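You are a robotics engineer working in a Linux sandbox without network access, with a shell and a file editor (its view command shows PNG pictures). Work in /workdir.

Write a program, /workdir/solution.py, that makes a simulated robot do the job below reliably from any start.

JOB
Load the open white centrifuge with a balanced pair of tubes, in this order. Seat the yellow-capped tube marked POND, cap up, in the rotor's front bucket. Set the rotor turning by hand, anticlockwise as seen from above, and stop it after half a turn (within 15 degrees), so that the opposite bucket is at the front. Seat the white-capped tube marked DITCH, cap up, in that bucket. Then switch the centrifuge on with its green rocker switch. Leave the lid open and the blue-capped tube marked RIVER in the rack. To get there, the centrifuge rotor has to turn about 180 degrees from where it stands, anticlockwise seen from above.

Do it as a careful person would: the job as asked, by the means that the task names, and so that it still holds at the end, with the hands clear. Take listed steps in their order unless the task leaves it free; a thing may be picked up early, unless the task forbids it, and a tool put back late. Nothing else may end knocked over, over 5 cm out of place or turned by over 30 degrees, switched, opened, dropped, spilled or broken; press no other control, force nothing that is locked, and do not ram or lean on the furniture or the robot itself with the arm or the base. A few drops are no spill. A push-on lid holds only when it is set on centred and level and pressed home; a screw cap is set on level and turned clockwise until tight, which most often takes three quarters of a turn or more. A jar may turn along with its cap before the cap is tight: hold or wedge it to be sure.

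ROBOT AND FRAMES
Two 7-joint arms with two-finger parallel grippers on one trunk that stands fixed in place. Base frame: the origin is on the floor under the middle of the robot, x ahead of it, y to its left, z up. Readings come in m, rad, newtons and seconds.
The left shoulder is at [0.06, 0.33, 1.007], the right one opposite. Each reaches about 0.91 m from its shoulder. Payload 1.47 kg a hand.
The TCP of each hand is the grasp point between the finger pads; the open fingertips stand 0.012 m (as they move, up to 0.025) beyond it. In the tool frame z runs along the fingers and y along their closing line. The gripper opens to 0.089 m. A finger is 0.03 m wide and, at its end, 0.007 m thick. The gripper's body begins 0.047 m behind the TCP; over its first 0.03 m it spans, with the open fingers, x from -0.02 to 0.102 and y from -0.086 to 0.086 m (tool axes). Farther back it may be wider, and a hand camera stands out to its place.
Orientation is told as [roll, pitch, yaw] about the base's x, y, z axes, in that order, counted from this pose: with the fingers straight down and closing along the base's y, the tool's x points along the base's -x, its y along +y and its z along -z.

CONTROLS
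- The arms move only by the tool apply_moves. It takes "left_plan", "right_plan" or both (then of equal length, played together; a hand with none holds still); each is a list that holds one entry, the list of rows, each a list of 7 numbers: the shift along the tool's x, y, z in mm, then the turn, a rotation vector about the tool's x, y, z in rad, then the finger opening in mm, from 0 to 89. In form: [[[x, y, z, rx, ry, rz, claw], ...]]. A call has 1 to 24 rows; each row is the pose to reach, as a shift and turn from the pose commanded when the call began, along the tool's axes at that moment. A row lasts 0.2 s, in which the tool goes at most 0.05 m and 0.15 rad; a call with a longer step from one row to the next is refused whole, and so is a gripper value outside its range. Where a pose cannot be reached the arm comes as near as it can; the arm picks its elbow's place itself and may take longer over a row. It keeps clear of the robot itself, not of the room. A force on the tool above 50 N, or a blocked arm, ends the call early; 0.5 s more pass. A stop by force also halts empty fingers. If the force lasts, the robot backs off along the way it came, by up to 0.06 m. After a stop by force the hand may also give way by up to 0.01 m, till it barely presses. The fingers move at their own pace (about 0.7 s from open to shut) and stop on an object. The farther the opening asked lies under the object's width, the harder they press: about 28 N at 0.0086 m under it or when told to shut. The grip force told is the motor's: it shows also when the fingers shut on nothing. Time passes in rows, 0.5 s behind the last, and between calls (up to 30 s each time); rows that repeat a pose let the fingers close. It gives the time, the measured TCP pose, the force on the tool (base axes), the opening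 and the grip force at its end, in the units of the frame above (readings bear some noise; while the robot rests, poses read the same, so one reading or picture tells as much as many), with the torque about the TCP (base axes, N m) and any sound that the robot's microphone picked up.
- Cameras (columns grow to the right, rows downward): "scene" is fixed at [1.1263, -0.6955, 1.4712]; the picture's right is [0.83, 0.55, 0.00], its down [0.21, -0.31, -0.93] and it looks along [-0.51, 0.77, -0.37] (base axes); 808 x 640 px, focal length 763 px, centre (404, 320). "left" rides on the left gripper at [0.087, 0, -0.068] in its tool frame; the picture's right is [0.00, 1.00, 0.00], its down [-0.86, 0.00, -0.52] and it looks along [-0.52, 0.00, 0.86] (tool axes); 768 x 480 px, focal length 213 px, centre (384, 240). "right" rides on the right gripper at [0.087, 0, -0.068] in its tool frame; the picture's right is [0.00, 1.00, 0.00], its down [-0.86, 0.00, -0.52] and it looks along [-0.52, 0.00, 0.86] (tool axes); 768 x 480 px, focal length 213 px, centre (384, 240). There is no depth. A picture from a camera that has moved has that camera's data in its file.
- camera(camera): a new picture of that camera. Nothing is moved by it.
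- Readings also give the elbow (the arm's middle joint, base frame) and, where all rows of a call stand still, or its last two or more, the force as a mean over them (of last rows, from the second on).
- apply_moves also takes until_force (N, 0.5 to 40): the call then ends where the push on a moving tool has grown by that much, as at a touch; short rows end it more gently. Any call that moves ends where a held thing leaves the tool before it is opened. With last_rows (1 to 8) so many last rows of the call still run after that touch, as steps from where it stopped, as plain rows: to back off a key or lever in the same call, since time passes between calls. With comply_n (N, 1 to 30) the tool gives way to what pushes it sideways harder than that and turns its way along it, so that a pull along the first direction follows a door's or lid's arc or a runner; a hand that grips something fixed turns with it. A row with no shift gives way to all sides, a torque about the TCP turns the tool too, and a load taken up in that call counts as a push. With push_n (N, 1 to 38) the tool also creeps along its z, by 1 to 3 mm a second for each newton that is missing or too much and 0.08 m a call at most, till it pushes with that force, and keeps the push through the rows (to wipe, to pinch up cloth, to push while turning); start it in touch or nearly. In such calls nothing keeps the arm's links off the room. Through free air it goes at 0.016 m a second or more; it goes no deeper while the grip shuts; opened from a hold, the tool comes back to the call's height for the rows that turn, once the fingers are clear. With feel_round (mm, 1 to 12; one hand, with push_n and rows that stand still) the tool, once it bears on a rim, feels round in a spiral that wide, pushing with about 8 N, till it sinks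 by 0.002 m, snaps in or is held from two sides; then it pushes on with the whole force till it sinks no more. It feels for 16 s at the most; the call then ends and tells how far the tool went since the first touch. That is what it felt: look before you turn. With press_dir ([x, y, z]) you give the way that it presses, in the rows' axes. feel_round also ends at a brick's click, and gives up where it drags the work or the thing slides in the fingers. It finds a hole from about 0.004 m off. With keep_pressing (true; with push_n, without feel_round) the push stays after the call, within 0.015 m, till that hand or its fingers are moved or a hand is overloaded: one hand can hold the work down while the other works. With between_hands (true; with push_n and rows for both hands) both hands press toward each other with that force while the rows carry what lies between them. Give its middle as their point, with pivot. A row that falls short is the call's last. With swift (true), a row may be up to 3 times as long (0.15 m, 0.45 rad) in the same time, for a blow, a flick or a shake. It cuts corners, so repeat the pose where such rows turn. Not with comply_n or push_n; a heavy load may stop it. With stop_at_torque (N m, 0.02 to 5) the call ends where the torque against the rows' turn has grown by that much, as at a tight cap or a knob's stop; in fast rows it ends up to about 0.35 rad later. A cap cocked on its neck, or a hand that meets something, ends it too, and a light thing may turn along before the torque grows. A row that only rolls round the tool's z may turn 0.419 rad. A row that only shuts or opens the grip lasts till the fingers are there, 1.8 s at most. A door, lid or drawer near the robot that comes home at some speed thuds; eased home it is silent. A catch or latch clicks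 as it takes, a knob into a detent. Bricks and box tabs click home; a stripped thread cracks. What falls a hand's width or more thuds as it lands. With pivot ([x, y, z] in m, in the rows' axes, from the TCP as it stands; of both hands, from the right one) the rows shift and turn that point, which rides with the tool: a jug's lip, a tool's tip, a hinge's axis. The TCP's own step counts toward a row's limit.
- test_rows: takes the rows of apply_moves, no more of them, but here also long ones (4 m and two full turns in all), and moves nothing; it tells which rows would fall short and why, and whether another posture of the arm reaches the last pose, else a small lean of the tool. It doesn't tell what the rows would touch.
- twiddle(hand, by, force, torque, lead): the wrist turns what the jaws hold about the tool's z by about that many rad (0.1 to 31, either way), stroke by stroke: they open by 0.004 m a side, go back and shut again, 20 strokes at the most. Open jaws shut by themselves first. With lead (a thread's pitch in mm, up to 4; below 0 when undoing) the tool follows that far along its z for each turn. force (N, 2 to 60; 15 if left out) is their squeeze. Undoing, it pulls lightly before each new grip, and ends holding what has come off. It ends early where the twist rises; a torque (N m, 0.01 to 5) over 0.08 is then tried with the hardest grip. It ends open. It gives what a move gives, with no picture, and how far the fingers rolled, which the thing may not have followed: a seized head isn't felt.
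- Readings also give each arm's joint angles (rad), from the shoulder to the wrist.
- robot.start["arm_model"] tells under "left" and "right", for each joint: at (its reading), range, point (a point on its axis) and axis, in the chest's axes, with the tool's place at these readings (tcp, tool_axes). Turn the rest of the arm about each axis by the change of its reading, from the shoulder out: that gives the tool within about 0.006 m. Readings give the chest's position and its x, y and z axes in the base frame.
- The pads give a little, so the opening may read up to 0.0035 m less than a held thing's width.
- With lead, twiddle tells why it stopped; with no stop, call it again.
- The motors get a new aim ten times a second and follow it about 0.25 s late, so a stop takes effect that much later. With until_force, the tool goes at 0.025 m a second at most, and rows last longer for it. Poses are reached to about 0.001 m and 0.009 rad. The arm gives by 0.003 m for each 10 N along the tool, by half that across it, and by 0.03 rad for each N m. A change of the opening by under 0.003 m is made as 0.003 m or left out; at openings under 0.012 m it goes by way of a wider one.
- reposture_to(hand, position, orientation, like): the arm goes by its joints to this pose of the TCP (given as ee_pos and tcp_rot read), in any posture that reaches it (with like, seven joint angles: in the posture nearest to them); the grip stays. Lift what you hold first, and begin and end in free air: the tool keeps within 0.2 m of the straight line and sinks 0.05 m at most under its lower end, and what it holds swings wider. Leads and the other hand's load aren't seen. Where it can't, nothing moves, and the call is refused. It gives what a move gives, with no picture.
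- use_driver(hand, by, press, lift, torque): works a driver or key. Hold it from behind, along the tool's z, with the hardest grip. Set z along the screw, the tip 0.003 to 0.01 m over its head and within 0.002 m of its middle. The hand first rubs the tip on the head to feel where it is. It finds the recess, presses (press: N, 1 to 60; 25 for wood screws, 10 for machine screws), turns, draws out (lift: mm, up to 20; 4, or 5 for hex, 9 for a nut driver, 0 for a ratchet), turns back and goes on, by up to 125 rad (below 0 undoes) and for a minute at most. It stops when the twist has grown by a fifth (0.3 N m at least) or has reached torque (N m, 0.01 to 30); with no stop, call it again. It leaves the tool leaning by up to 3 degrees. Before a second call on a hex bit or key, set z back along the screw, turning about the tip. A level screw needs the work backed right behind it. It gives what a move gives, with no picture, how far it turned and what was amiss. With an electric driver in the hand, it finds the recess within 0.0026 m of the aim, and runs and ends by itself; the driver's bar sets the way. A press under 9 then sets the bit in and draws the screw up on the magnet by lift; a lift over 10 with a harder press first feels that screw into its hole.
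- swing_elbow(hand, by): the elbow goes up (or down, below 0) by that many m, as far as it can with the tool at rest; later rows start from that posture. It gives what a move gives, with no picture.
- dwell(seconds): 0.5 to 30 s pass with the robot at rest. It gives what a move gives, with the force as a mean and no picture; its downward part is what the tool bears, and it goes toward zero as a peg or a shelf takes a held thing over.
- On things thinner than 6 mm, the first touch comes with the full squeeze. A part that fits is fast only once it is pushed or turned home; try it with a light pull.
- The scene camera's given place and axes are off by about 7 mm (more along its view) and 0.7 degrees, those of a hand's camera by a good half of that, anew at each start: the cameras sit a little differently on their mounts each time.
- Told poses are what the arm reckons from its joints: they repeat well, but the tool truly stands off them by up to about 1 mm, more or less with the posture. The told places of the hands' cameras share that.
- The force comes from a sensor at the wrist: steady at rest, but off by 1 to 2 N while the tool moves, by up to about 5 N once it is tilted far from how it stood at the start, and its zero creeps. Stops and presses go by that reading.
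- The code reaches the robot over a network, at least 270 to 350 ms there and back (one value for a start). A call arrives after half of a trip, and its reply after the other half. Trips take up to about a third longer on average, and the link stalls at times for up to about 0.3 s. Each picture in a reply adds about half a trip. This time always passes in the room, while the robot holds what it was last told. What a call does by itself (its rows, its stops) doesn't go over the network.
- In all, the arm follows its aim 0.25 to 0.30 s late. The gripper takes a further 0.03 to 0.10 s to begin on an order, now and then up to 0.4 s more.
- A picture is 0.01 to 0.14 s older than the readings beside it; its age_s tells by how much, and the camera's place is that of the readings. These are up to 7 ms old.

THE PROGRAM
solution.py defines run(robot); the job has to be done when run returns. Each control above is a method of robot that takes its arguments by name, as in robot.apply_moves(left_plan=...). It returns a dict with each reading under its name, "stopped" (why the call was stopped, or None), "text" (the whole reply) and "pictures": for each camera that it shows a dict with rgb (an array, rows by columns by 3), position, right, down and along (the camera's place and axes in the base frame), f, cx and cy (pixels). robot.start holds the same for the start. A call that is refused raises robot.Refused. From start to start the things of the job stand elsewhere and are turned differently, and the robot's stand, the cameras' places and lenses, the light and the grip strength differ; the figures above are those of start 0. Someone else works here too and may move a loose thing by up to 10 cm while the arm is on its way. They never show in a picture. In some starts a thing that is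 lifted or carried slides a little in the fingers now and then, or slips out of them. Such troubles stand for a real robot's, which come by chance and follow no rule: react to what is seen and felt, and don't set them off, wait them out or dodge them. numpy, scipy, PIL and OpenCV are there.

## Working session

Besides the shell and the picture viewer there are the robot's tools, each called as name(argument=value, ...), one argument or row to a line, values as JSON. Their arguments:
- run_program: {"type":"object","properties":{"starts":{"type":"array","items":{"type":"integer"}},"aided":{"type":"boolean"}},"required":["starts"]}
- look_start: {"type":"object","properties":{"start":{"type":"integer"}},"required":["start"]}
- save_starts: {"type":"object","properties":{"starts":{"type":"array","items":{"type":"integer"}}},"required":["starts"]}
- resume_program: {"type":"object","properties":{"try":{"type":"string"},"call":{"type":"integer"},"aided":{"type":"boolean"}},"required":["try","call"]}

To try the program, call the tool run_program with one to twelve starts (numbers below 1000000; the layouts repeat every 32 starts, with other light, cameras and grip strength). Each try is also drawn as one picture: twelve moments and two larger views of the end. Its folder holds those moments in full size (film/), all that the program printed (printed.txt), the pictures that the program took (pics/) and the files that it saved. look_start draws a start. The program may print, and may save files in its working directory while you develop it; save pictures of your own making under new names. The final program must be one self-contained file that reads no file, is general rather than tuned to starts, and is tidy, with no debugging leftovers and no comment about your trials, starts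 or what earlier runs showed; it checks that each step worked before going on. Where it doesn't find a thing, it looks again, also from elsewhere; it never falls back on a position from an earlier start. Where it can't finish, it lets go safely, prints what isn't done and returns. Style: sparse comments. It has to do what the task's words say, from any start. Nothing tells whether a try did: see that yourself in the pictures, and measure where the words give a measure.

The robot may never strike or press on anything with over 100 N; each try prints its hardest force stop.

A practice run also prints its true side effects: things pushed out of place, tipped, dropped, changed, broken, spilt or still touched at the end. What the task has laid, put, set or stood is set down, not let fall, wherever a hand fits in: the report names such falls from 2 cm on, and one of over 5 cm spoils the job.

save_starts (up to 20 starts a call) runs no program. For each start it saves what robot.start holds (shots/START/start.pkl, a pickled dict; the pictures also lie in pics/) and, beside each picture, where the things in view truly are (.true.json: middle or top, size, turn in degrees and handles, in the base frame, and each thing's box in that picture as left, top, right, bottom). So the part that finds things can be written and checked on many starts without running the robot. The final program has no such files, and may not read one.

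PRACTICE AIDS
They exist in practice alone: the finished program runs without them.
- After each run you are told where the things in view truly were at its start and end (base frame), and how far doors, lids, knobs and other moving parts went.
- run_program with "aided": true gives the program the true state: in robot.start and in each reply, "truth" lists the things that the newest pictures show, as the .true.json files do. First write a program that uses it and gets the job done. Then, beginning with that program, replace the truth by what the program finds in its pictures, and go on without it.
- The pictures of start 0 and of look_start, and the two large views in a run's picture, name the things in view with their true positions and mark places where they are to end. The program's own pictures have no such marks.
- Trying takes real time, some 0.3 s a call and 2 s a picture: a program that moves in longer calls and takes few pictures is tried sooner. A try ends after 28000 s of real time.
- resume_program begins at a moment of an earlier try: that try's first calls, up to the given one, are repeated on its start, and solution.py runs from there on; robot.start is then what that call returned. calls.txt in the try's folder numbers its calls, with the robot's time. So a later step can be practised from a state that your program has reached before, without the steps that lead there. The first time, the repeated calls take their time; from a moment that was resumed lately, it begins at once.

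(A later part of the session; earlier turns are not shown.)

run_program(
  starts=[6,16,5,15],
  aided=true,
)

```text
start 6: the program ran to its end; ended at 585 s after 283 calls; force stops 0; side effects: none; picture: runs/016_start6/film.png
truly, at the start (base frame, m): centrifuge tube middle [0.628, -0.159, 0.973], turned -90.0 degrees; centrifuge rotor middle [0.84, 0.17, 1.041], turned to 0.0 degrees (shut 0.0, open 180.0); centrifuge tube middle [0.628, -0.243, 0.973], turned -90.0 degrees; centrifuge power switch middle [0.576, 0.005, 0.975], turned to -7.0 degrees (shut -7.0, open 7.0); centrifuge tube middle [0.628, -0.117, 0.973], turned -90.0 degrees; tube rack middle [0.628, -0.18, 0.935], turned -90.0 degrees; centrifuge stop button middle [0.568, 0.08, 0.968], slid to -0.0 (shut 0.0, open 0.004); centrifuge start button middle [0.568, 0.14, 0.968], slid to -0.0 (shut 0.0, open 0.004); centrifuge time dial middle [0.562, 0.24, 0.972], turned to 0.0 degrees (shut 0.0, open 180.0)
truly, at the end (base frame, m): centrifuge tube middle [0.953, 0.169, 1.079], turned 79.0 degrees; centrifuge front bucket top [0.95, 0.169, 1.02], turned 89.0 degrees; centrifuge rotor middle [0.84, 0.17, 1.041], turned to 179.3 degrees (shut 0.0, open 180.0); centrifuge tube middle [0.569, -0.366, 0.919], turned -43.0 degrees; centrifuge power switch middle [0.576, 0.005, 0.975], turned to -7.0 degrees (shut -7.0, open 7.0); centrifuge speed dial middle [0.57, 0.33, 0.978], turned to 0.0 degrees (shut 0.0, open 180.0); centrifuge time dial middle [0.562, 0.24, 0.972], turned to 0.0 degrees (shut 0.0, open 180.0); centrifuge start button middle [0.568, 0.14, 0.968], slid to -0.0 (shut 0.0, open 0.004)
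truly, parts that move: centrifuge rotor turns from 0 (shut) to 180 (open) degrees: 0 at the start, -4.9 to 180 on the way, 179.3 at the end; centrifuge power switch turns from -7 (shut) to 7 (open) degrees: -7 at the start, -7 to -7 on the way, -7 at the end; centrifuge stop button slides from 0 (shut) to 4 (open) mm: -0 at the start, -0 to -0 on the way, -0 at the end; centrifuge start button slides from 0 (shut) to 4 (open) mm: -0 at the start, -0 to -0 on the way, -0 at the end; centrifuge time dial turns from 0 (shut) to 180 (open) degrees: 0 at the start, 0 to 0 on the way, 0 at the end; centrifuge speed dial turns from 0 (shut) to 180 (open) degrees: 0 at the start, 0 to 0 on the way, 0 at the end; centrifuge lid turns from 0 (shut) to 85 (open) degrees: 85 at the start, 85 to 85 on the way, 85 at the end; photometer wavelength dial turns from 0 (shut) to 240 (open) degrees: 0 at the start, 0 to 0 on the way, 0 at the end
Stopped: the white tube was not found. Not done: seat the white tube; check the load; switch the centrifuge on.

start 16: the program ran to its end; ended at 530 s after 265 calls; force stops 0; side effects: none; picture: runs/016_start16/film.png
truly, at the start (base frame, m): centrifuge tube middle [0.775, -0.159, 0.973], turned -90.0 degrees; centrifuge front bucket top [0.73, 0.17, 1.02], turned -90.0 degrees; centrifuge rotor middle [0.84, 0.17, 1.041], turned to 0.0 degrees (shut 0.0, open 180.0); centrifuge tube middle [0.775, -0.243, 0.973], turned -90.0 degrees; centrifuge back bucket top [0.95, 0.17, 1.02], turned -90.0 degrees; centrifuge power switch middle [0.576, 0.005, 0.975], turned to -7.0 degrees (shut -7.0, open 7.0); photometer read button middle [0.635, -0.58, 0.961], slid to -0.0 (shut 0.0, open 0.004); photometer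 power switch middle [0.646, -0.67, 0.97], turned to 7.0 degrees (shut -7.0, open 7.0); photometer zero button middle [0.635, -0.51, 0.961], slid to -0.0 (shut 0.0, open 0.004); cuvette middle [0.59, -0.796, 0.939], turned -90.0 degrees; cuvette middle [0.59, -0.832, 0.939], turned -90.0 degrees; photometer wavelength dial middle [0.643, -0.405, 0.975], turned to 0.0 degrees (shut 0.0, open 240.0); centrifuge start button middle [0.568, 0.14, 0.968], slid to -0.0 (shut 0.0, open 0.004); centrifuge stop button middle [0.568, 0.08, 0.968], slid to -0.0 (shut 0.0, open 0.004); centrifuge time dial middle [0.562, 0.24, 0.972], turned to 0.0 degrees (shut 0.0, open 180.0); cuvette middle [0.59, -0.868, 0.939], turned -90.0 degrees
truly, at the end (base frame, m): centrifuge tube middle [0.776, -0.163, 0.973], turned -100.0 degrees; centrifuge front bucket top [0.73, 0.164, 1.02], turned -87.0 degrees; centrifuge rotor middle [0.84, 0.17, 1.041], turned to 3.2 degrees (shut 0.0, open 180.0); centrifuge tube middle [0.775, -0.245, 0.973], turned -90.0 degrees; centrifuge back bucket top [0.95, 0.176, 1.02], turned -87.0 degrees; centrifuge power switch middle [0.576, 0.005, 0.975], turned to -7.0 degrees (shut -7.0, open 7.0); centrifuge speed dial middle [0.57, 0.33, 0.978], turned to 0.0 degrees (shut 0.0, open 180.0); centrifuge time dial middle [0.562, 0.24, 0.972], turned to 0.0 degrees (shut 0.0, open 180.0); centrifuge start button middle [0.568, 0.14, 0.968], slid to -0.0 (shut 0.0, open 0.004)
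truly, parts that move: centrifuge rotor turns from 0 (shut) to 180 (open) degrees: 0 at the start, -0.3 to 4.6 on the way, 3.2 at the end; centrifuge power switch turns from -7 (shut) to 7 (open) degrees: -7 at the start, -7 to -7 on the way, -7 at the end; photometer read button slides from 0 (shut) to 4 (open) mm: -0 at the start, -0 to -0 on the way, -0 at the end; photometer power switch turns from -7 (shut) to 7 (open) degrees: 7 at the start, 7 to 7 on the way, 7 at the end; photometer zero button slides from 0 (shut) to 4 (open) mm: -0 at the start, -0 to -0 on the way, -0 at the end; photometer wavelength dial turns from 0 (shut) to 240 (open) degrees: 0 at the start, 0 to 0 on the way, 0 at the end; centrifuge start button slides from 0 (shut) to 4 (open) mm: -0 at the start, -0 to -0 on the way, -0 at the end; centrifuge stop button slides from 0 (shut) to 4 (open) mm: -0 at the start, -0 to -0 on the way, -0 at the end
Stopped: the yellow tube is not in the front bucket. Not done: seat the yellow tube; turn the rotor by half a turn; seat the white tube; check the load; switch the centrifuge on.

start 5: the program ran to its end; ended at 578 s after 296 calls; force stops 0; side effects: none; picture: runs/016_start5/film.png
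truly, at the start (base frame, m): centrifuge tube middle [0.323, -0.406, 0.973], turned -135.0 degrees; centrifuge front bucket top [0.707, -0.325, 1.02], turned -135.0 degrees; centrifuge rotor middle [0.785, -0.403, 1.041], turned to 0.0 degrees (shut 0.0, open 180.0); centrifuge tube middle [0.264, -0.466, 0.973], turned -135.0 degrees; centrifuge back bucket top [0.863, -0.48, 1.02], turned -135.0 degrees; centrifuge power switch middle [0.482, -0.333, 0.975], turned to -7.0 degrees (shut -7.0, open 7.0); centrifuge stop button middle [0.529, -0.274, 0.968], slid to -0.0 (shut 0.0, open 0.004); centrifuge start button middle [0.572, -0.232, 0.968], slid to -0.0 (shut 0.0, open 0.004); centrifuge tube middle [0.353, -0.377, 0.973], turned -135.0 degrees; centrifuge time dial middle [0.638, -0.157, 0.972], turned to 0.0 degrees (shut 0.0, open 180.0); tube rack middle [0.308, -0.421, 0.935], turned -135.0 degrees
truly, at the end (base frame, m): centrifuge tube middle [0.862, -0.48, 1.079], turned 63.0 degrees; centrifuge front bucket top [0.862, -0.481, 1.02], turned 44.0 degrees; centrifuge rotor middle [0.785, -0.403, 1.041], turned to 179.4 degrees (shut 0.0, open 180.0); centrifuge tube middle [0.266, -0.463, 0.973], turned -137.0 degrees; centrifuge back bucket top [0.708, -0.324, 1.02], turned 44.0 degrees; centrifuge power switch middle [0.482, -0.333, 0.975], turned to -7.0 degrees (shut -7.0, open 7.0); centrifuge tube middle [0.354, -0.376, 0.973], turned -135.0 degrees; centrifuge stop button middle [0.529, -0.274, 0.968], slid to -0.0 (shut 0.0, open 0.004); tube rack middle [0.31, -0.42, 0.935], turned -135.0 degrees; centrifuge start button middle [0.572, -0.232, 0.968], slid to -0.0 (shut 0.0, open 0.004)
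truly, parts that move: centrifuge rotor turns from 0 (shut) to 180 (open) degrees: 0 at the start, -0.3 to 180 on the way, 179.4 at the end; centrifuge power switch turns from -7 (shut) to 7 (open) degrees: -7 at the start, -7 to -7 on the way, -7 at the end; centrifuge stop button slides from 0 (shut) to 4 (open) mm: -0 at the start, -0 to -0 on the way, -0 at the end; centrifuge start button slides from 0 (shut) to 4 (open) mm: -0 at the start, -0 to -0 on the way, -0 at the end; centrifuge time dial turns from 0 (shut) to 180 (open) degrees: 0 at the start, 0 to 0 on the way, 0 at the end; centrifuge speed dial turns from 0 (shut) to 180 (open) degrees: 0 at the start, 0 to 0 on the way, 0 at the end; centrifuge lid turns from 0 (shut) to 85 (open) degrees: 85 at the start, 85 to 85 on the way, 85 at the end; photometer wavelength dial turns from 0 (shut) to 240 (open) degrees: 0 at the start, 0 to 0 on the way, 0 at the end
Stopped: the white tube is not in the front bucket. Not done: seat the white tube; check the load; switch the centrifuge on.

start 15: the program ran to its end; ended at 167 s after 92 calls; force stops 0; side effects: tube pond is still touched; picture: runs/016_start15/film.png
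truly, at the start (base frame, m): centrifuge tube middle [0.775, -0.159, 0.973], turned -90.0 degrees; centrifuge rotor middle [0.89, 0.17, 1.041], turned to 0.0 degrees (shut 0.0, open 180.0); centrifuge tube middle [0.775, -0.243, 0.973], turned -90.0 degrees; centrifuge back bucket top [1.0, 0.17, 1.02], turned -90.0 degrees; centrifuge power switch middle [0.626, 0.005, 0.975], turned to -7.0 degrees (shut -7.0, open 7.0); centrifuge time dial middle [0.612, 0.24, 0.972], turned to 0.0 degrees (shut 0.0, open 180.0); centrifuge start button middle [0.618, 0.14, 0.968], slid to -0.0 (shut 0.0, open 0.004); centrifuge stop button middle [0.618, 0.08, 0.968], slid to -0.0 (shut 0.0, open 0.004); centrifuge speed dial middle [0.62, 0.33, 0.978], turned to 0.0 degrees (shut 0.0, open 180.0)
truly, at the end (base frame, m): centrifuge tube middle [0.713, -0.057, 1.198], turned 52.0 degrees; centrifuge front bucket top [0.78, 0.171, 1.02], turned -90.0 degrees; centrifuge rotor middle [0.89, 0.17, 1.041], turned to -0.5 degrees (shut 0.0, open 180.0); centrifuge tube middle [0.775, -0.243, 0.973], turned -90.0 degrees; centrifuge back bucket top [1.0, 0.169, 1.02], turned -90.0 degrees; centrifuge power switch middle [0.626, 0.005, 0.975], turned to -7.0 degrees (shut -7.0, open 7.0); centrifuge tube middle [0.775, -0.117, 0.973], turned -90.0 degrees; centrifuge stop button middle [0.618, 0.08, 0.968], slid to -0.0 (shut 0.0, open 0.004); photometer wavelength dial middle [0.693, -0.405, 0.975], turned to 0.0 degrees (shut 0.0, open 240.0); tube rack middle [0.775, -0.18, 0.935], turned -90.0 degrees; centrifuge start button middle [0.618, 0.14, 0.968], slid to -0.0 (shut 0.0, open 0.004); photometer lid middle [0.852, -0.451, 1.049], turned to -0.0 degrees (shut 0.0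, open 100.0); centrifuge time dial middle [0.612, 0.24, 0.972], turned to 0.0 degrees (shut 0.0, open 180.0); tip box lid middle [1.0, -0.18, 0.962], turned -95.0 degrees; pipette tip box middle [1.0, -0.18, 0.936], turned -95.0 degrees
truly, parts that move: centrifuge rotor turns from 0 (shut) to 180 (open) degrees: 0 at the start, -0.5 to 0.1 on the way, -0.5 at the end; centrifuge power switch turns from -7 (shut) to 7 (open) degrees: -7 at the start, -7 to -7 on the way, -7 at the end; centrifuge time dial turns from 0 (shut) to 180 (open) degrees: 0 at the start, 0 to 0 on the way, 0 at the end; centrifuge start button slides from 0 (shut) to 4 (open) mm: -0 at the start, -0 to -0 on the way, -0 at the end; centrifuge stop button slides from 0 (shut) to 4 (open) mm: -0 at the start, -0 to -0 on the way, -0 at the end; centrifuge speed dial turns from 0 (shut) to 180 (open) degrees: 0 at the start, 0 to 0 on the way, 0 at the end; centrifuge lid turns from 0 (shut) to 85 (open) degrees: 85 at the start, 85 to 85 on the way, 85 at the end; photometer wavelength dial turns from 0 (shut) to 240 (open) degrees: 0 at the start, 0 to 0 on the way, 0 at the end
Stopped: the left hand cannot reach [ 0.77 -0.16  1.07]. Not done: seat the yellow tube; turn the rotor by half a turn; seat the white tube; check the load; switch the centrifuge on.
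CRASH      hand.with_foot_at(foot, axes), step=0.03)
              ^^^^^^^^^^^^^^^^^^^^^^^^^^^^^^^^^^^^^^^^^
  File "solution.py", line 592, in move
    raise Unfinished(f"the {self.name} hand cannot reach {np.round(poses[-1][0], 2)}")
<run_path>.Unfinished: the left hand cannot reach [ 0.77 -0.16  1.07]
```

```bash
cd /workdir; wc dev/src/*; ls runs | tail -20
```

```text
  102   387  2889 dev/src/a_base.py
  150   906  7333 dev/src/b_view.py
  213  1417 11102 dev/src/c_find.py
  182   980  8420 dev/src/d_hand.py
  373  2065 18548 dev/src/e_job.py
 1020  5755 48292 total
012_start7
012_start8
013_start1
013_start2
013_start3
013_start4
013_start5
013_start7
014_start2
014_start7
015_start0
015_start12
015_start16
015_start5
015_start6
015_start9
016_start15
016_start16
016_start5
016_start6
```

```bash
cd /workdir; cat dev/src/a_base.py dev/src/b_view.py dev/src/d_hand.py
```

```text
"""Load the centrifuge with two opposite tubes and switch it on."""
import itertools

import cv2
import numpy as np
from scipy import ndimage
from scipy.optimize import least_squares
from scipy.spatial.transform import Rotation

UP = np.array([0.0, 0.0, 1.0])
DEG = np.pi / 180
HANDS = ("left", "right")

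# Hand camera in tool axes: its place, and the picture's right, down and along.
MOUNT = np.array([0.0865, 0.0, -0.0678])
MOUNT_AXES = np.array([[0, 1, 0], [-0.8556, 0, -0.5176], [-0.5176, 0, 0.8556]]).T

# Centrifuge axes: origin on the bench under the rotor's axis, x toward the lid.
ROTOR_RADIUS = 0.110
BUCKET_TOP = 0.175
BUCKET_DEPTH = 0.065
HOLE_RADIUS = 0.0115
RIM_TOP = 0.200
CASE_HALF = 0.210
START_BUTTON = np.array([-0.274, -0.030, 0.061])
STOP_BUTTON = np.array([-0.274, -0.090, 0.061])
ROCKER = np.array([-0.266, -0.165, 0.067])
ROCKER_ON = np.array([-0.275, -0.165, 0.061])
DISPLAY = np.array([-0.226, 0.0, 0.083])
PANEL_INWARD = np.array([0.62, 0.0, -0.78])

RACK_HALF = np.array([0.095, 0.032])
RACK_TOP = 0.050
RACK_DEPTH = 0.046
RACK_SLOTS = (-0.063, -0.021, 0.021, 0.063)
TUBE_LENGTH = 0.118
TUBE_RADIUS = 0.008
CAP_RADIUS = 0.010

FLAT, STEEP = 66 * DEG, 30 * DEG  # leans at which the hand's camera sees the foot of a held tube
ON_CAP, UNDER_CAP, LOW = 0.010, 0.029, 0.045  # holds on a tube, down from its top
PAD_TIP, PAD_MIDDLE = 0.010, 0.002  # along the fingers, from the TCP
APPROACH = 32  # opening in mm
TRAVEL_HEIGHT = 0.29
REACH = 0.635  # from shoulder to wrist


class Unfinished(Exception):
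    """The job cannot go on."""


class Dropped(Exception):
    """The tube has left the fingers."""


def unit(v):
    return v / np.linalg.norm(v, axis=-1, keepdims=True)


def wrap(angle, period=2 * np.pi):
    return (angle + period / 2) % period - period / 2


def level(heading):
    return np.stack([np.cos(heading), np.sin(heading), np.zeros_like(heading, float)], -1)


def bearing(v):
    return np.arctan2(v[1], v[0])


def turned(rotation_vector):
    return Rotation.from_rotvec(rotation_vector).as_matrix()


def tool_axes(heading, tilt):
    """Fingers leaning by tilt from straight down toward heading, camera on top."""
    z = np.sin(tilt) * level(heading) - np.cos(tilt) * UP
    x = np.cos(tilt) * level(heading) + np.sin(tilt) * UP
    return np.column_stack([x, np.cross(z, x), z])


def heading_of(axes):
    return bearing(np.cross(UP, axes[:, 1]))


def no_flatter(axes, tilt):
    return axes @ turned([0, min(tilt - np.arccos(-axes[2, 2]), 0), 0])


class Frame:
    """A place and a heading."""

    def __init__(self, origin, heading):
        self.origin, self.heading = np.array(origin, float), heading
        self.axes = turned(heading * UP)

    def to_base(self, local):
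        return self.origin + np.asarray(local) @ self.axes.T

    def to_local(self, point):
        return (np.asarray(point) - self.origin) @ self.axes
def sample(image, pixels):
    return ndimage.map_coordinates(image, [pixels[..., 1], pixels[..., 0]], order=1, mode="nearest")


def balanced(rgb):
    """The picture scaled so that its light grey things come out at (1, 1, 1)."""
    rgb = rgb.astype(np.float32) + 4
    pixels = rgb[::4, ::4].reshape(-1, 3)
    grey = pixels[pixels.min(1) > 0.7 * pixels.max(1)]
    if len(grey) < 200:
        grey = pixels
    light = grey[grey.sum(1) >= np.percentile(grey.sum(1), 80)]
    return rgb / np.median(light, axis=0)


class View:
    """A picture with its camera; error is the mount's shift and turn in camera axes."""

    def __init__(self, picture, error=np.zeros(6), in_tool=False):
        self.picture = picture
        told = np.column_stack([picture["right"], picture["down"], picture["along"]])
        place, told = (MOUNT, MOUNT_AXES) if in_tool else (np.array(picture["position"]), told)
        self.place = place + told @ error[:3]
        self.axes = told @ turned(error[3:])
        self.focal = picture["f"]
        self.centre = np.array([picture["cx"], picture["cy"]]) - 0.5
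        self.size = np.array(picture["rgb"].shape[1::-1])
        self._maps = {}

    def project(self, points):
        local = (np.asarray(points) - self.place) @ self.axes
        return self.centre + self.focal * local[..., :2] / np.maximum(local[..., 2:], 1e-3)

    def ray(self, pixels):
        flat = (np.asarray(pixels, float) - self.centre) / self.focal
        return unit(np.concatenate([flat, np.ones_like(flat[..., :1])], -1) @ self.axes.T)

    def on_plane(self, pixels, point, normal=UP):
        rays = self.ray(pixels)
        return self.place + rays * (((point - self.place) @ normal) / (rays @ normal))[..., None]

    def inside(self, pixels, margin=3):
        return np.all((pixels > margin) & (pixels < self.size - 1 - margin), axis=-1)

    def map(self, name):
        """Log brightness, or how much each pixel has of a colour (above 0: it has it)."""
        if not self._maps:
            plain = cv2.GaussianBlur(balanced(self.picture["rgb"]), (0, 0), 0.6).transpose(2, 0, 1)
            r, g, b = np.log(plain)
            light = np.log(plain.mean(0))
            top = np.maximum(np.maximum(r, g), b)
            lit = top + 2.0
            self._maps = {
                "light": light,
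                "plain white": plain.min(0),
                "plain yellow": plain[:2].mean(0) - plain[2],
                "purple": np.minimum.reduce([r - g + 0.01, b - r - 0.07, b - g - 0.12, lit]),
                "red": np.minimum.reduce([r - g - 0.35, r - b - 0.20, lit]),
                "green": np.minimum.reduce([g - r - 0.20, g - b - 0.10, lit]),
                "blue": np.minimum.reduce([b - g - 0.55, g - r - 0.15, lit]),
                "yellow": np.minimum.reduce([g - b - 0.55, 0.45 - (r - g), r - g + 0.1, top + 1.8]),
                "white": np.minimum(0.3 - top + np.minimum(np.minimum(r, g), b), light + 0.8),
            }
        return self._maps[name]

    def at(self, name, points):
        return sample(self.map(name), self.project(points))

    def share(self, name, points):
        return np.mean((self.at(name, points) > 0) & self.inside(self.project(points)), axis=-1)


def blobs(mask, least):
    """Pixel lists of the connected patches, largest first."""
    count, labels, stats, _ = cv2.connectedComponentsWithStats(mask.astype(np.uint8))
    found = sorted((i for i in range(1, count) if stats[i, 4] >= least), key=lambda i: -stats[i, 4])
    return [np.argwhere(labels == i)[:, ::-1] for i in found[:12]]


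def fit_outline(image, outline, start, spread, reaches=(4, 2.5, 2)):
    """Lay outline(x) = (pixels, normals) on edges that rise along the normals.

    Returns x and, for each outline point, the rise found there (0 if it lies off the outline).
    """
    start, spread = np.array(start, float), np.array(spread, float)
    x = start
    for reach in reaches:
        pixels, normals = outline(x)
        steps = np.arange(-reach, reach + 0.01, 0.25)
        line = pixels[:, None] + steps[:, None] * normals[:, None]
        rise = sample(image, line + normals[:, None]) - sample(image, line - normals[:, None])
        peak = np.maximum(rise.max(1), 1e-6)
        near = np.abs(steps - steps[rise.argmax(1), None]) < 1.3
        weight = np.maximum(rise - 0.5 * peak[:, None], 0) * near + 1e-12
        edges = pixels + normals * (weight @ steps / weight.sum(1))[:, None]
        trust = np.clip(peak / np.percentile(peak, 60), 0, 1)

        def misses(x):
            return np.sum((outline(x)[0] - edges) * normals, axis=1)

        x = least_squares(lambda x: np.r_[trust * misses(x), 0.6 * (x - start) / spread], x,
                          x_scale=spread, loss="soft_l1", f_scale=0.5, max_nfev=12).x
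    return x, peak * (np.abs(misses(x)) < 1.0)


def finger_edges(width):
    """Points on the open fingers' outline in tool axes, and points just outside of it."""
    inner, share = width / 2, np.linspace(0, 1, 10)[:, None]
    edges = [((-0.014, inner, -0.020), (-0.014, inner, 0.008), (-1, 0, 0)),
             ((-0.011, inner, 0.011), (0.011, inner, 0.011), (0, 0, 1)),
             ((0.015, inner + 0.0075, -0.006), (0.015, inner + 0.0075, 0.009), (0, 1, 0)),
             ((0.015, inner + 0.003, 0.012), (0.015, inner + 0.006, 0.012), (0, 0, 1))]
    points, tangents, outward = [], [], []
    for (a, b, out), side in itertools.product(edges, ([1, 1, 1], [1, -1, 1])):
        a, b = np.multiply(a, side), np.multiply(b, side)
        points.append(a + share * (b - a))
        tangents.append(np.tile(unit(b - a), (len(share), 1)))
        outward.append(np.tile(np.multiply(out, side), (len(share), 1)))
    return np.vstack(points), np.vstack(tangents), np.vstack(outward)


def drawn(view, points, tangents, outward):
    """Pixels of edge points with their picture normals, which point outward."""
    pixels = view.project(points)
    normals = unit(view.project(points + 1e-4 * tangents) - pixels)[..., ::-1] * [1, -1]
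    side = np.sum(normals * (view.project(points + 1e-4 * outward) - pixels), axis=-1, keepdims=True)
    return pixels, normals * np.where(side < 0, -1, 1)


def mount_error(pictures, width):
    """How the hand camera sits on its mount, from the outline of the wide open fingers."""
    brightest = np.max([p["rgb"].mean(2) for p in pictures], axis=0)
    image = np.log(cv2.GaussianBlur(brightest, (0, 0), 0.6) + 25)
    edges = finger_edges(width)

    def outline(error):
        return drawn(View(pictures[0], error, in_tool=True), *edges)

    across = np.arange(-24, 25)
    shifts = np.stack(np.meshgrid(across, across), -1).reshape(-1, 1, 2)
    best = (-np.inf, None)
    for depth in np.arange(-0.012, 0.0121, 0.001):
        pixels, normals = outline(np.array([0, 0, depth, 0, 0, 0]))
        pixels, normals = pixels[::2] + shifts, normals[::2]
        inner = sample(image, pixels - 1.5 * normals)
        score = np.minimum(sample(image, pixels + 1.5 * normals) - inner, 0.5).mean(1) - 0.3 * inner.mean(1)
        if score.max() > best[0]:
            best = (score.max(), np.r_[-shifts[score.argmax(), 0] * (0.105 - depth) / pictures[0]["f"], depth])
    error, rise = fit_outline(image, outline, np.r_[best[1], 0, 0, 0], [0.01] * 3 + [0.002] * 3)
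    return error if np.mean(rise > 0.1) > 0.6 else None
class Rig:
    """The robot, its hands and its latest readings."""

    def __init__(self, robot):
        self.robot, self.reply = robot, robot.start
        self.hands = [Hand(self, name) for name in HANDS]

    def call(self, control, **arguments):
        self.reply = getattr(self.robot, control)(**arguments)
        holders = [hand for hand in self.hands if hand.tube is not None]
        for hand in holders:
            if hand.width < 1.5 * TUBE_RADIUS:
                hand.tube = None
        if holders and all(hand.tube is None for hand in holders):
            raise Dropped
        return self.reply

    def together(self, poses):
        """Move several hands at once, each straight to its pose."""
        count = min(24, max(len(hand.path([pose], 0.04)) for hand, pose in poses.items()))
        self.call("apply_moves", **{hand.name + "_plan": [hand.rows(hand.path([pose], 0.04, count)[:count])]
                                    for hand, pose in poses.items()})


class Hand:
    """One arm with its gripper and camera. A pose is (place of the TCP, tool axes)."""

    def __init__(self, rig, name):
        self.rig, self.name = rig, name
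        start = rig.robot.start
        model = start["arm_model"][name]
        self.shoulder = start["chest position"] + np.array(model["point"][0]) @ np.array(start["chest axes"])
        self.side = np.sign(self.shoulder[1])
        self.roll_sense = np.sign(np.dot(model["axis"][-1], model["tool_axes"][2]))
        self.home = (self.shoulder + [0.27, -0.04 * self.side, 0.29], tool_axes(0.0, 50 * DEG))
        self.opening = 89
        self.tube = None  # top and foot of a held tube, in tool axes
        self.error, self.open_pictures = None, []
        self.view_of(start["pictures"][name])

    @property
    def place(self):
        return np.array(self.rig.reply[self.name + "_ee_pos"])

    @property
    def axes(self):
        turn = Rotation.from_euler("xyz", self.rig.reply[self.name + "_tcp_rot"])
        return turn.as_matrix() @ np.diag([-1.0, 1.0, -1.0])

    @property
    def width(self):
        return self.rig.reply[self.name + "_grip_width"]

    def view_of(self, picture):
        if self.width > 0.088 and (len(self.open_pictures) < 4 or self.error is None):
            self.open_pictures.append(picture)
            error = mount_error(self.open_pictures, self.width)
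            self.error = self.error if error is None else error
        return View(picture, np.zeros(6) if self.error is None else self.error)

    def look(self):
        return self.view_of(self.rig.robot.camera(camera=self.name)["pictures"][self.name])

    def stretch(self, pose):
        """About how far the wrist is from the shoulder in this pose."""
        place, axes = pose
        return np.linalg.norm(place - 0.247 * axes[:, 2] - 0.076 * axes[:, 0] - self.shoulder)

    def within_reach(self, pose):
        """The pose, drawn toward the shoulder as far as the arm needs."""
        place, axes = pose
        inward = -level(bearing(place - self.shoulder))
        for _ in range(30):
            if self.stretch((place, axes)) > REACH:
                place = place + 0.005 * inward
        return place, axes

    def path(self, poses, step, least=1):
        place, axes, path = self.place, self.axes, []
        for goal, goal_axes in poses:
            turn = Rotation.from_matrix(axes.T @ goal_axes).as_rotvec()
            count = max(least, int(max(np.linalg.norm(goal - place) / step, np.linalg.norm(turn) / 0.12)) + 1)
            path += [(place + (goal - place) * k / count, axes @ turned(turn * k / count)) for k in range(1, count + 1)]
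            place, axes = goal, goal_axes
        return path

    def rows(self, poses):
        place, axes = self.place, self.axes
        return [[*(1000 * (p - place) @ axes), *Rotation.from_matrix(axes.T @ a).as_rotvec(), self.opening]
                for p, a in poses]

    def play(self, rows, **options):
        """Run rows; tells whether they ran to their end."""
        return not self.rig.call("apply_moves", **{self.name + "_plan": [rows]}, **options)["stopped"]

    def miss(self, pose):
        turn = Rotation.from_matrix(self.axes.T @ pose[1]).magnitude()
        return np.linalg.norm(self.place - pose[0]) + 0.1 * turn

    def feel(self, *poses, force=4):
        """Go slowly along the poses; tells whether something was touched on the way."""
        rows = min(24 // len(poses), int(self.miss(poses[-1]) / 0.001) + 1)
        return not self.play(self.rows(self.path(poses, 0.04, rows)[:24]), until_force=force)

    def move(self, *poses, opening=None, step=0.04, exact=False):
        """Go through free air along the poses."""
        self.opening = self.opening if opening is None else opening
        poses = list(poses)
        for _ in range(4):
            count = max([n for n in range(1, len(poses) + 1) if len(self.path(poses[:n], step)) <= 24], default=1)
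            path = self.path(poses[:count], step)
            if not self.play(self.rows(path[:24])):
                raise Unfinished(f"the {self.name} arm was stopped: {self.rig.reply['stopped']}")
            if len(path) <= 24:
                if count == len(poses):
                    break
                del poses[:count]
        if self.miss(poses[-1]) > (0.0015 if exact else 0.008):
            self.play(self.rows(self.path(poses[-1:], 0.02)[:24]))
        if self.miss(poses[-1]) > (0.006 if exact else 0.03):
            raise Unfinished(f"the {self.name} hand cannot reach {np.round(poses[-1][0], 2)}")

    def shift(self, offset, **options):
        self.move((self.place + offset, self.axes), **options)

    def grip(self, opening):
        self.opening = opening
        if opening > 0:
            self.tube = None
        self.play([[0, 0, 0, 0, 0, 0, opening]] * 2)

    def regrip(self, depth):
        """Take a new hold, depth under the top of a tube that the other hand has too."""
        top, foot = self.held()
        self.grip(APPROACH)
        self.move((top + depth * unit(foot - top) - PAD_MIDDLE * self.axes[:, 2], self.axes), exact=True)
        self.hold(top, foot)
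        self.grip(0)
        return self.tube is not None

    def roll_rows(self):
        """Rows that roll the hanging hand till its camera is on the far side."""
        joint = self.rig.reply[self.name + "_joint angles"][-1]
        turns = bearing(self.axes[:, 0]) + np.array([-2, 0, 2]) * np.pi
        turn = min(turns[np.abs(turns) < 4.5], key=lambda a: abs(joint + self.roll_sense * a))
        return [[0, 0, 0, 0, 0, turn * k / 11, self.opening] for k in range(1, 12)]

    def hold(self, top, foot):
        self.tube = (np.array([top, foot]) - self.place) @ self.axes

    def held(self):
        return self.place + self.tube @ self.axes.T

    def hanging(self):
        """Top and foot of a tube that has slid down till its cap rests on the fingers."""
        return self.place + np.array([[0.023, 0, 0.009], [-0.094, 0, 0.025]]) @ self.axes.T

    def upright(self, heading):
        """Tool axes toward heading in which the held tube hangs plumb, or as nearly as the wrist may."""
        top, foot = self.held()
        axes = turned(np.cross(unit(top - foot), UP)) @ self.axes
        return no_flatter(turned((heading - heading_of(axes)) * UP) @ axes, 82 * DEG)

    def with_foot_at(self, point, axes):
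        return point - axes @ self.tube[1], axes

    def sink(self, mouth, depth, axes):
        """Lower the held tube into a hole till it stands; tells whether it got there."""
        steeper = no_flatter(axes, FLAT + 3 * DEG)
        if not np.allclose(steeper, axes):
            # So flat a hand has no room below: it turns round the tube while the hole holds the foot.
            self.feel(self.with_foot_at(mouth - 0.020 * UP, axes))
            top, foot = self.held()
            if mouth[2] - foot[2] < 0.012:
                return False
            pinch = top + UNDER_CAP * unit(foot - top)
            over = np.r_[mouth[:2], pinch[2]]
            self.feel((over - steeper @ axes.T @ (pinch - self.place), steeper), force=15)
            self.hold(over + UNDER_CAP * UP, over - (TUBE_LENGTH - UNDER_CAP) * UP)
        first = max(0.008, mouth[2] - self.held()[1, 2])
        self.feel(*(self.with_foot_at(mouth - d * UP, steeper) for d in (first, depth - 0.008, depth + 0.010)))
        return mouth[2] - self.held()[1, 2] > depth - 0.014
```

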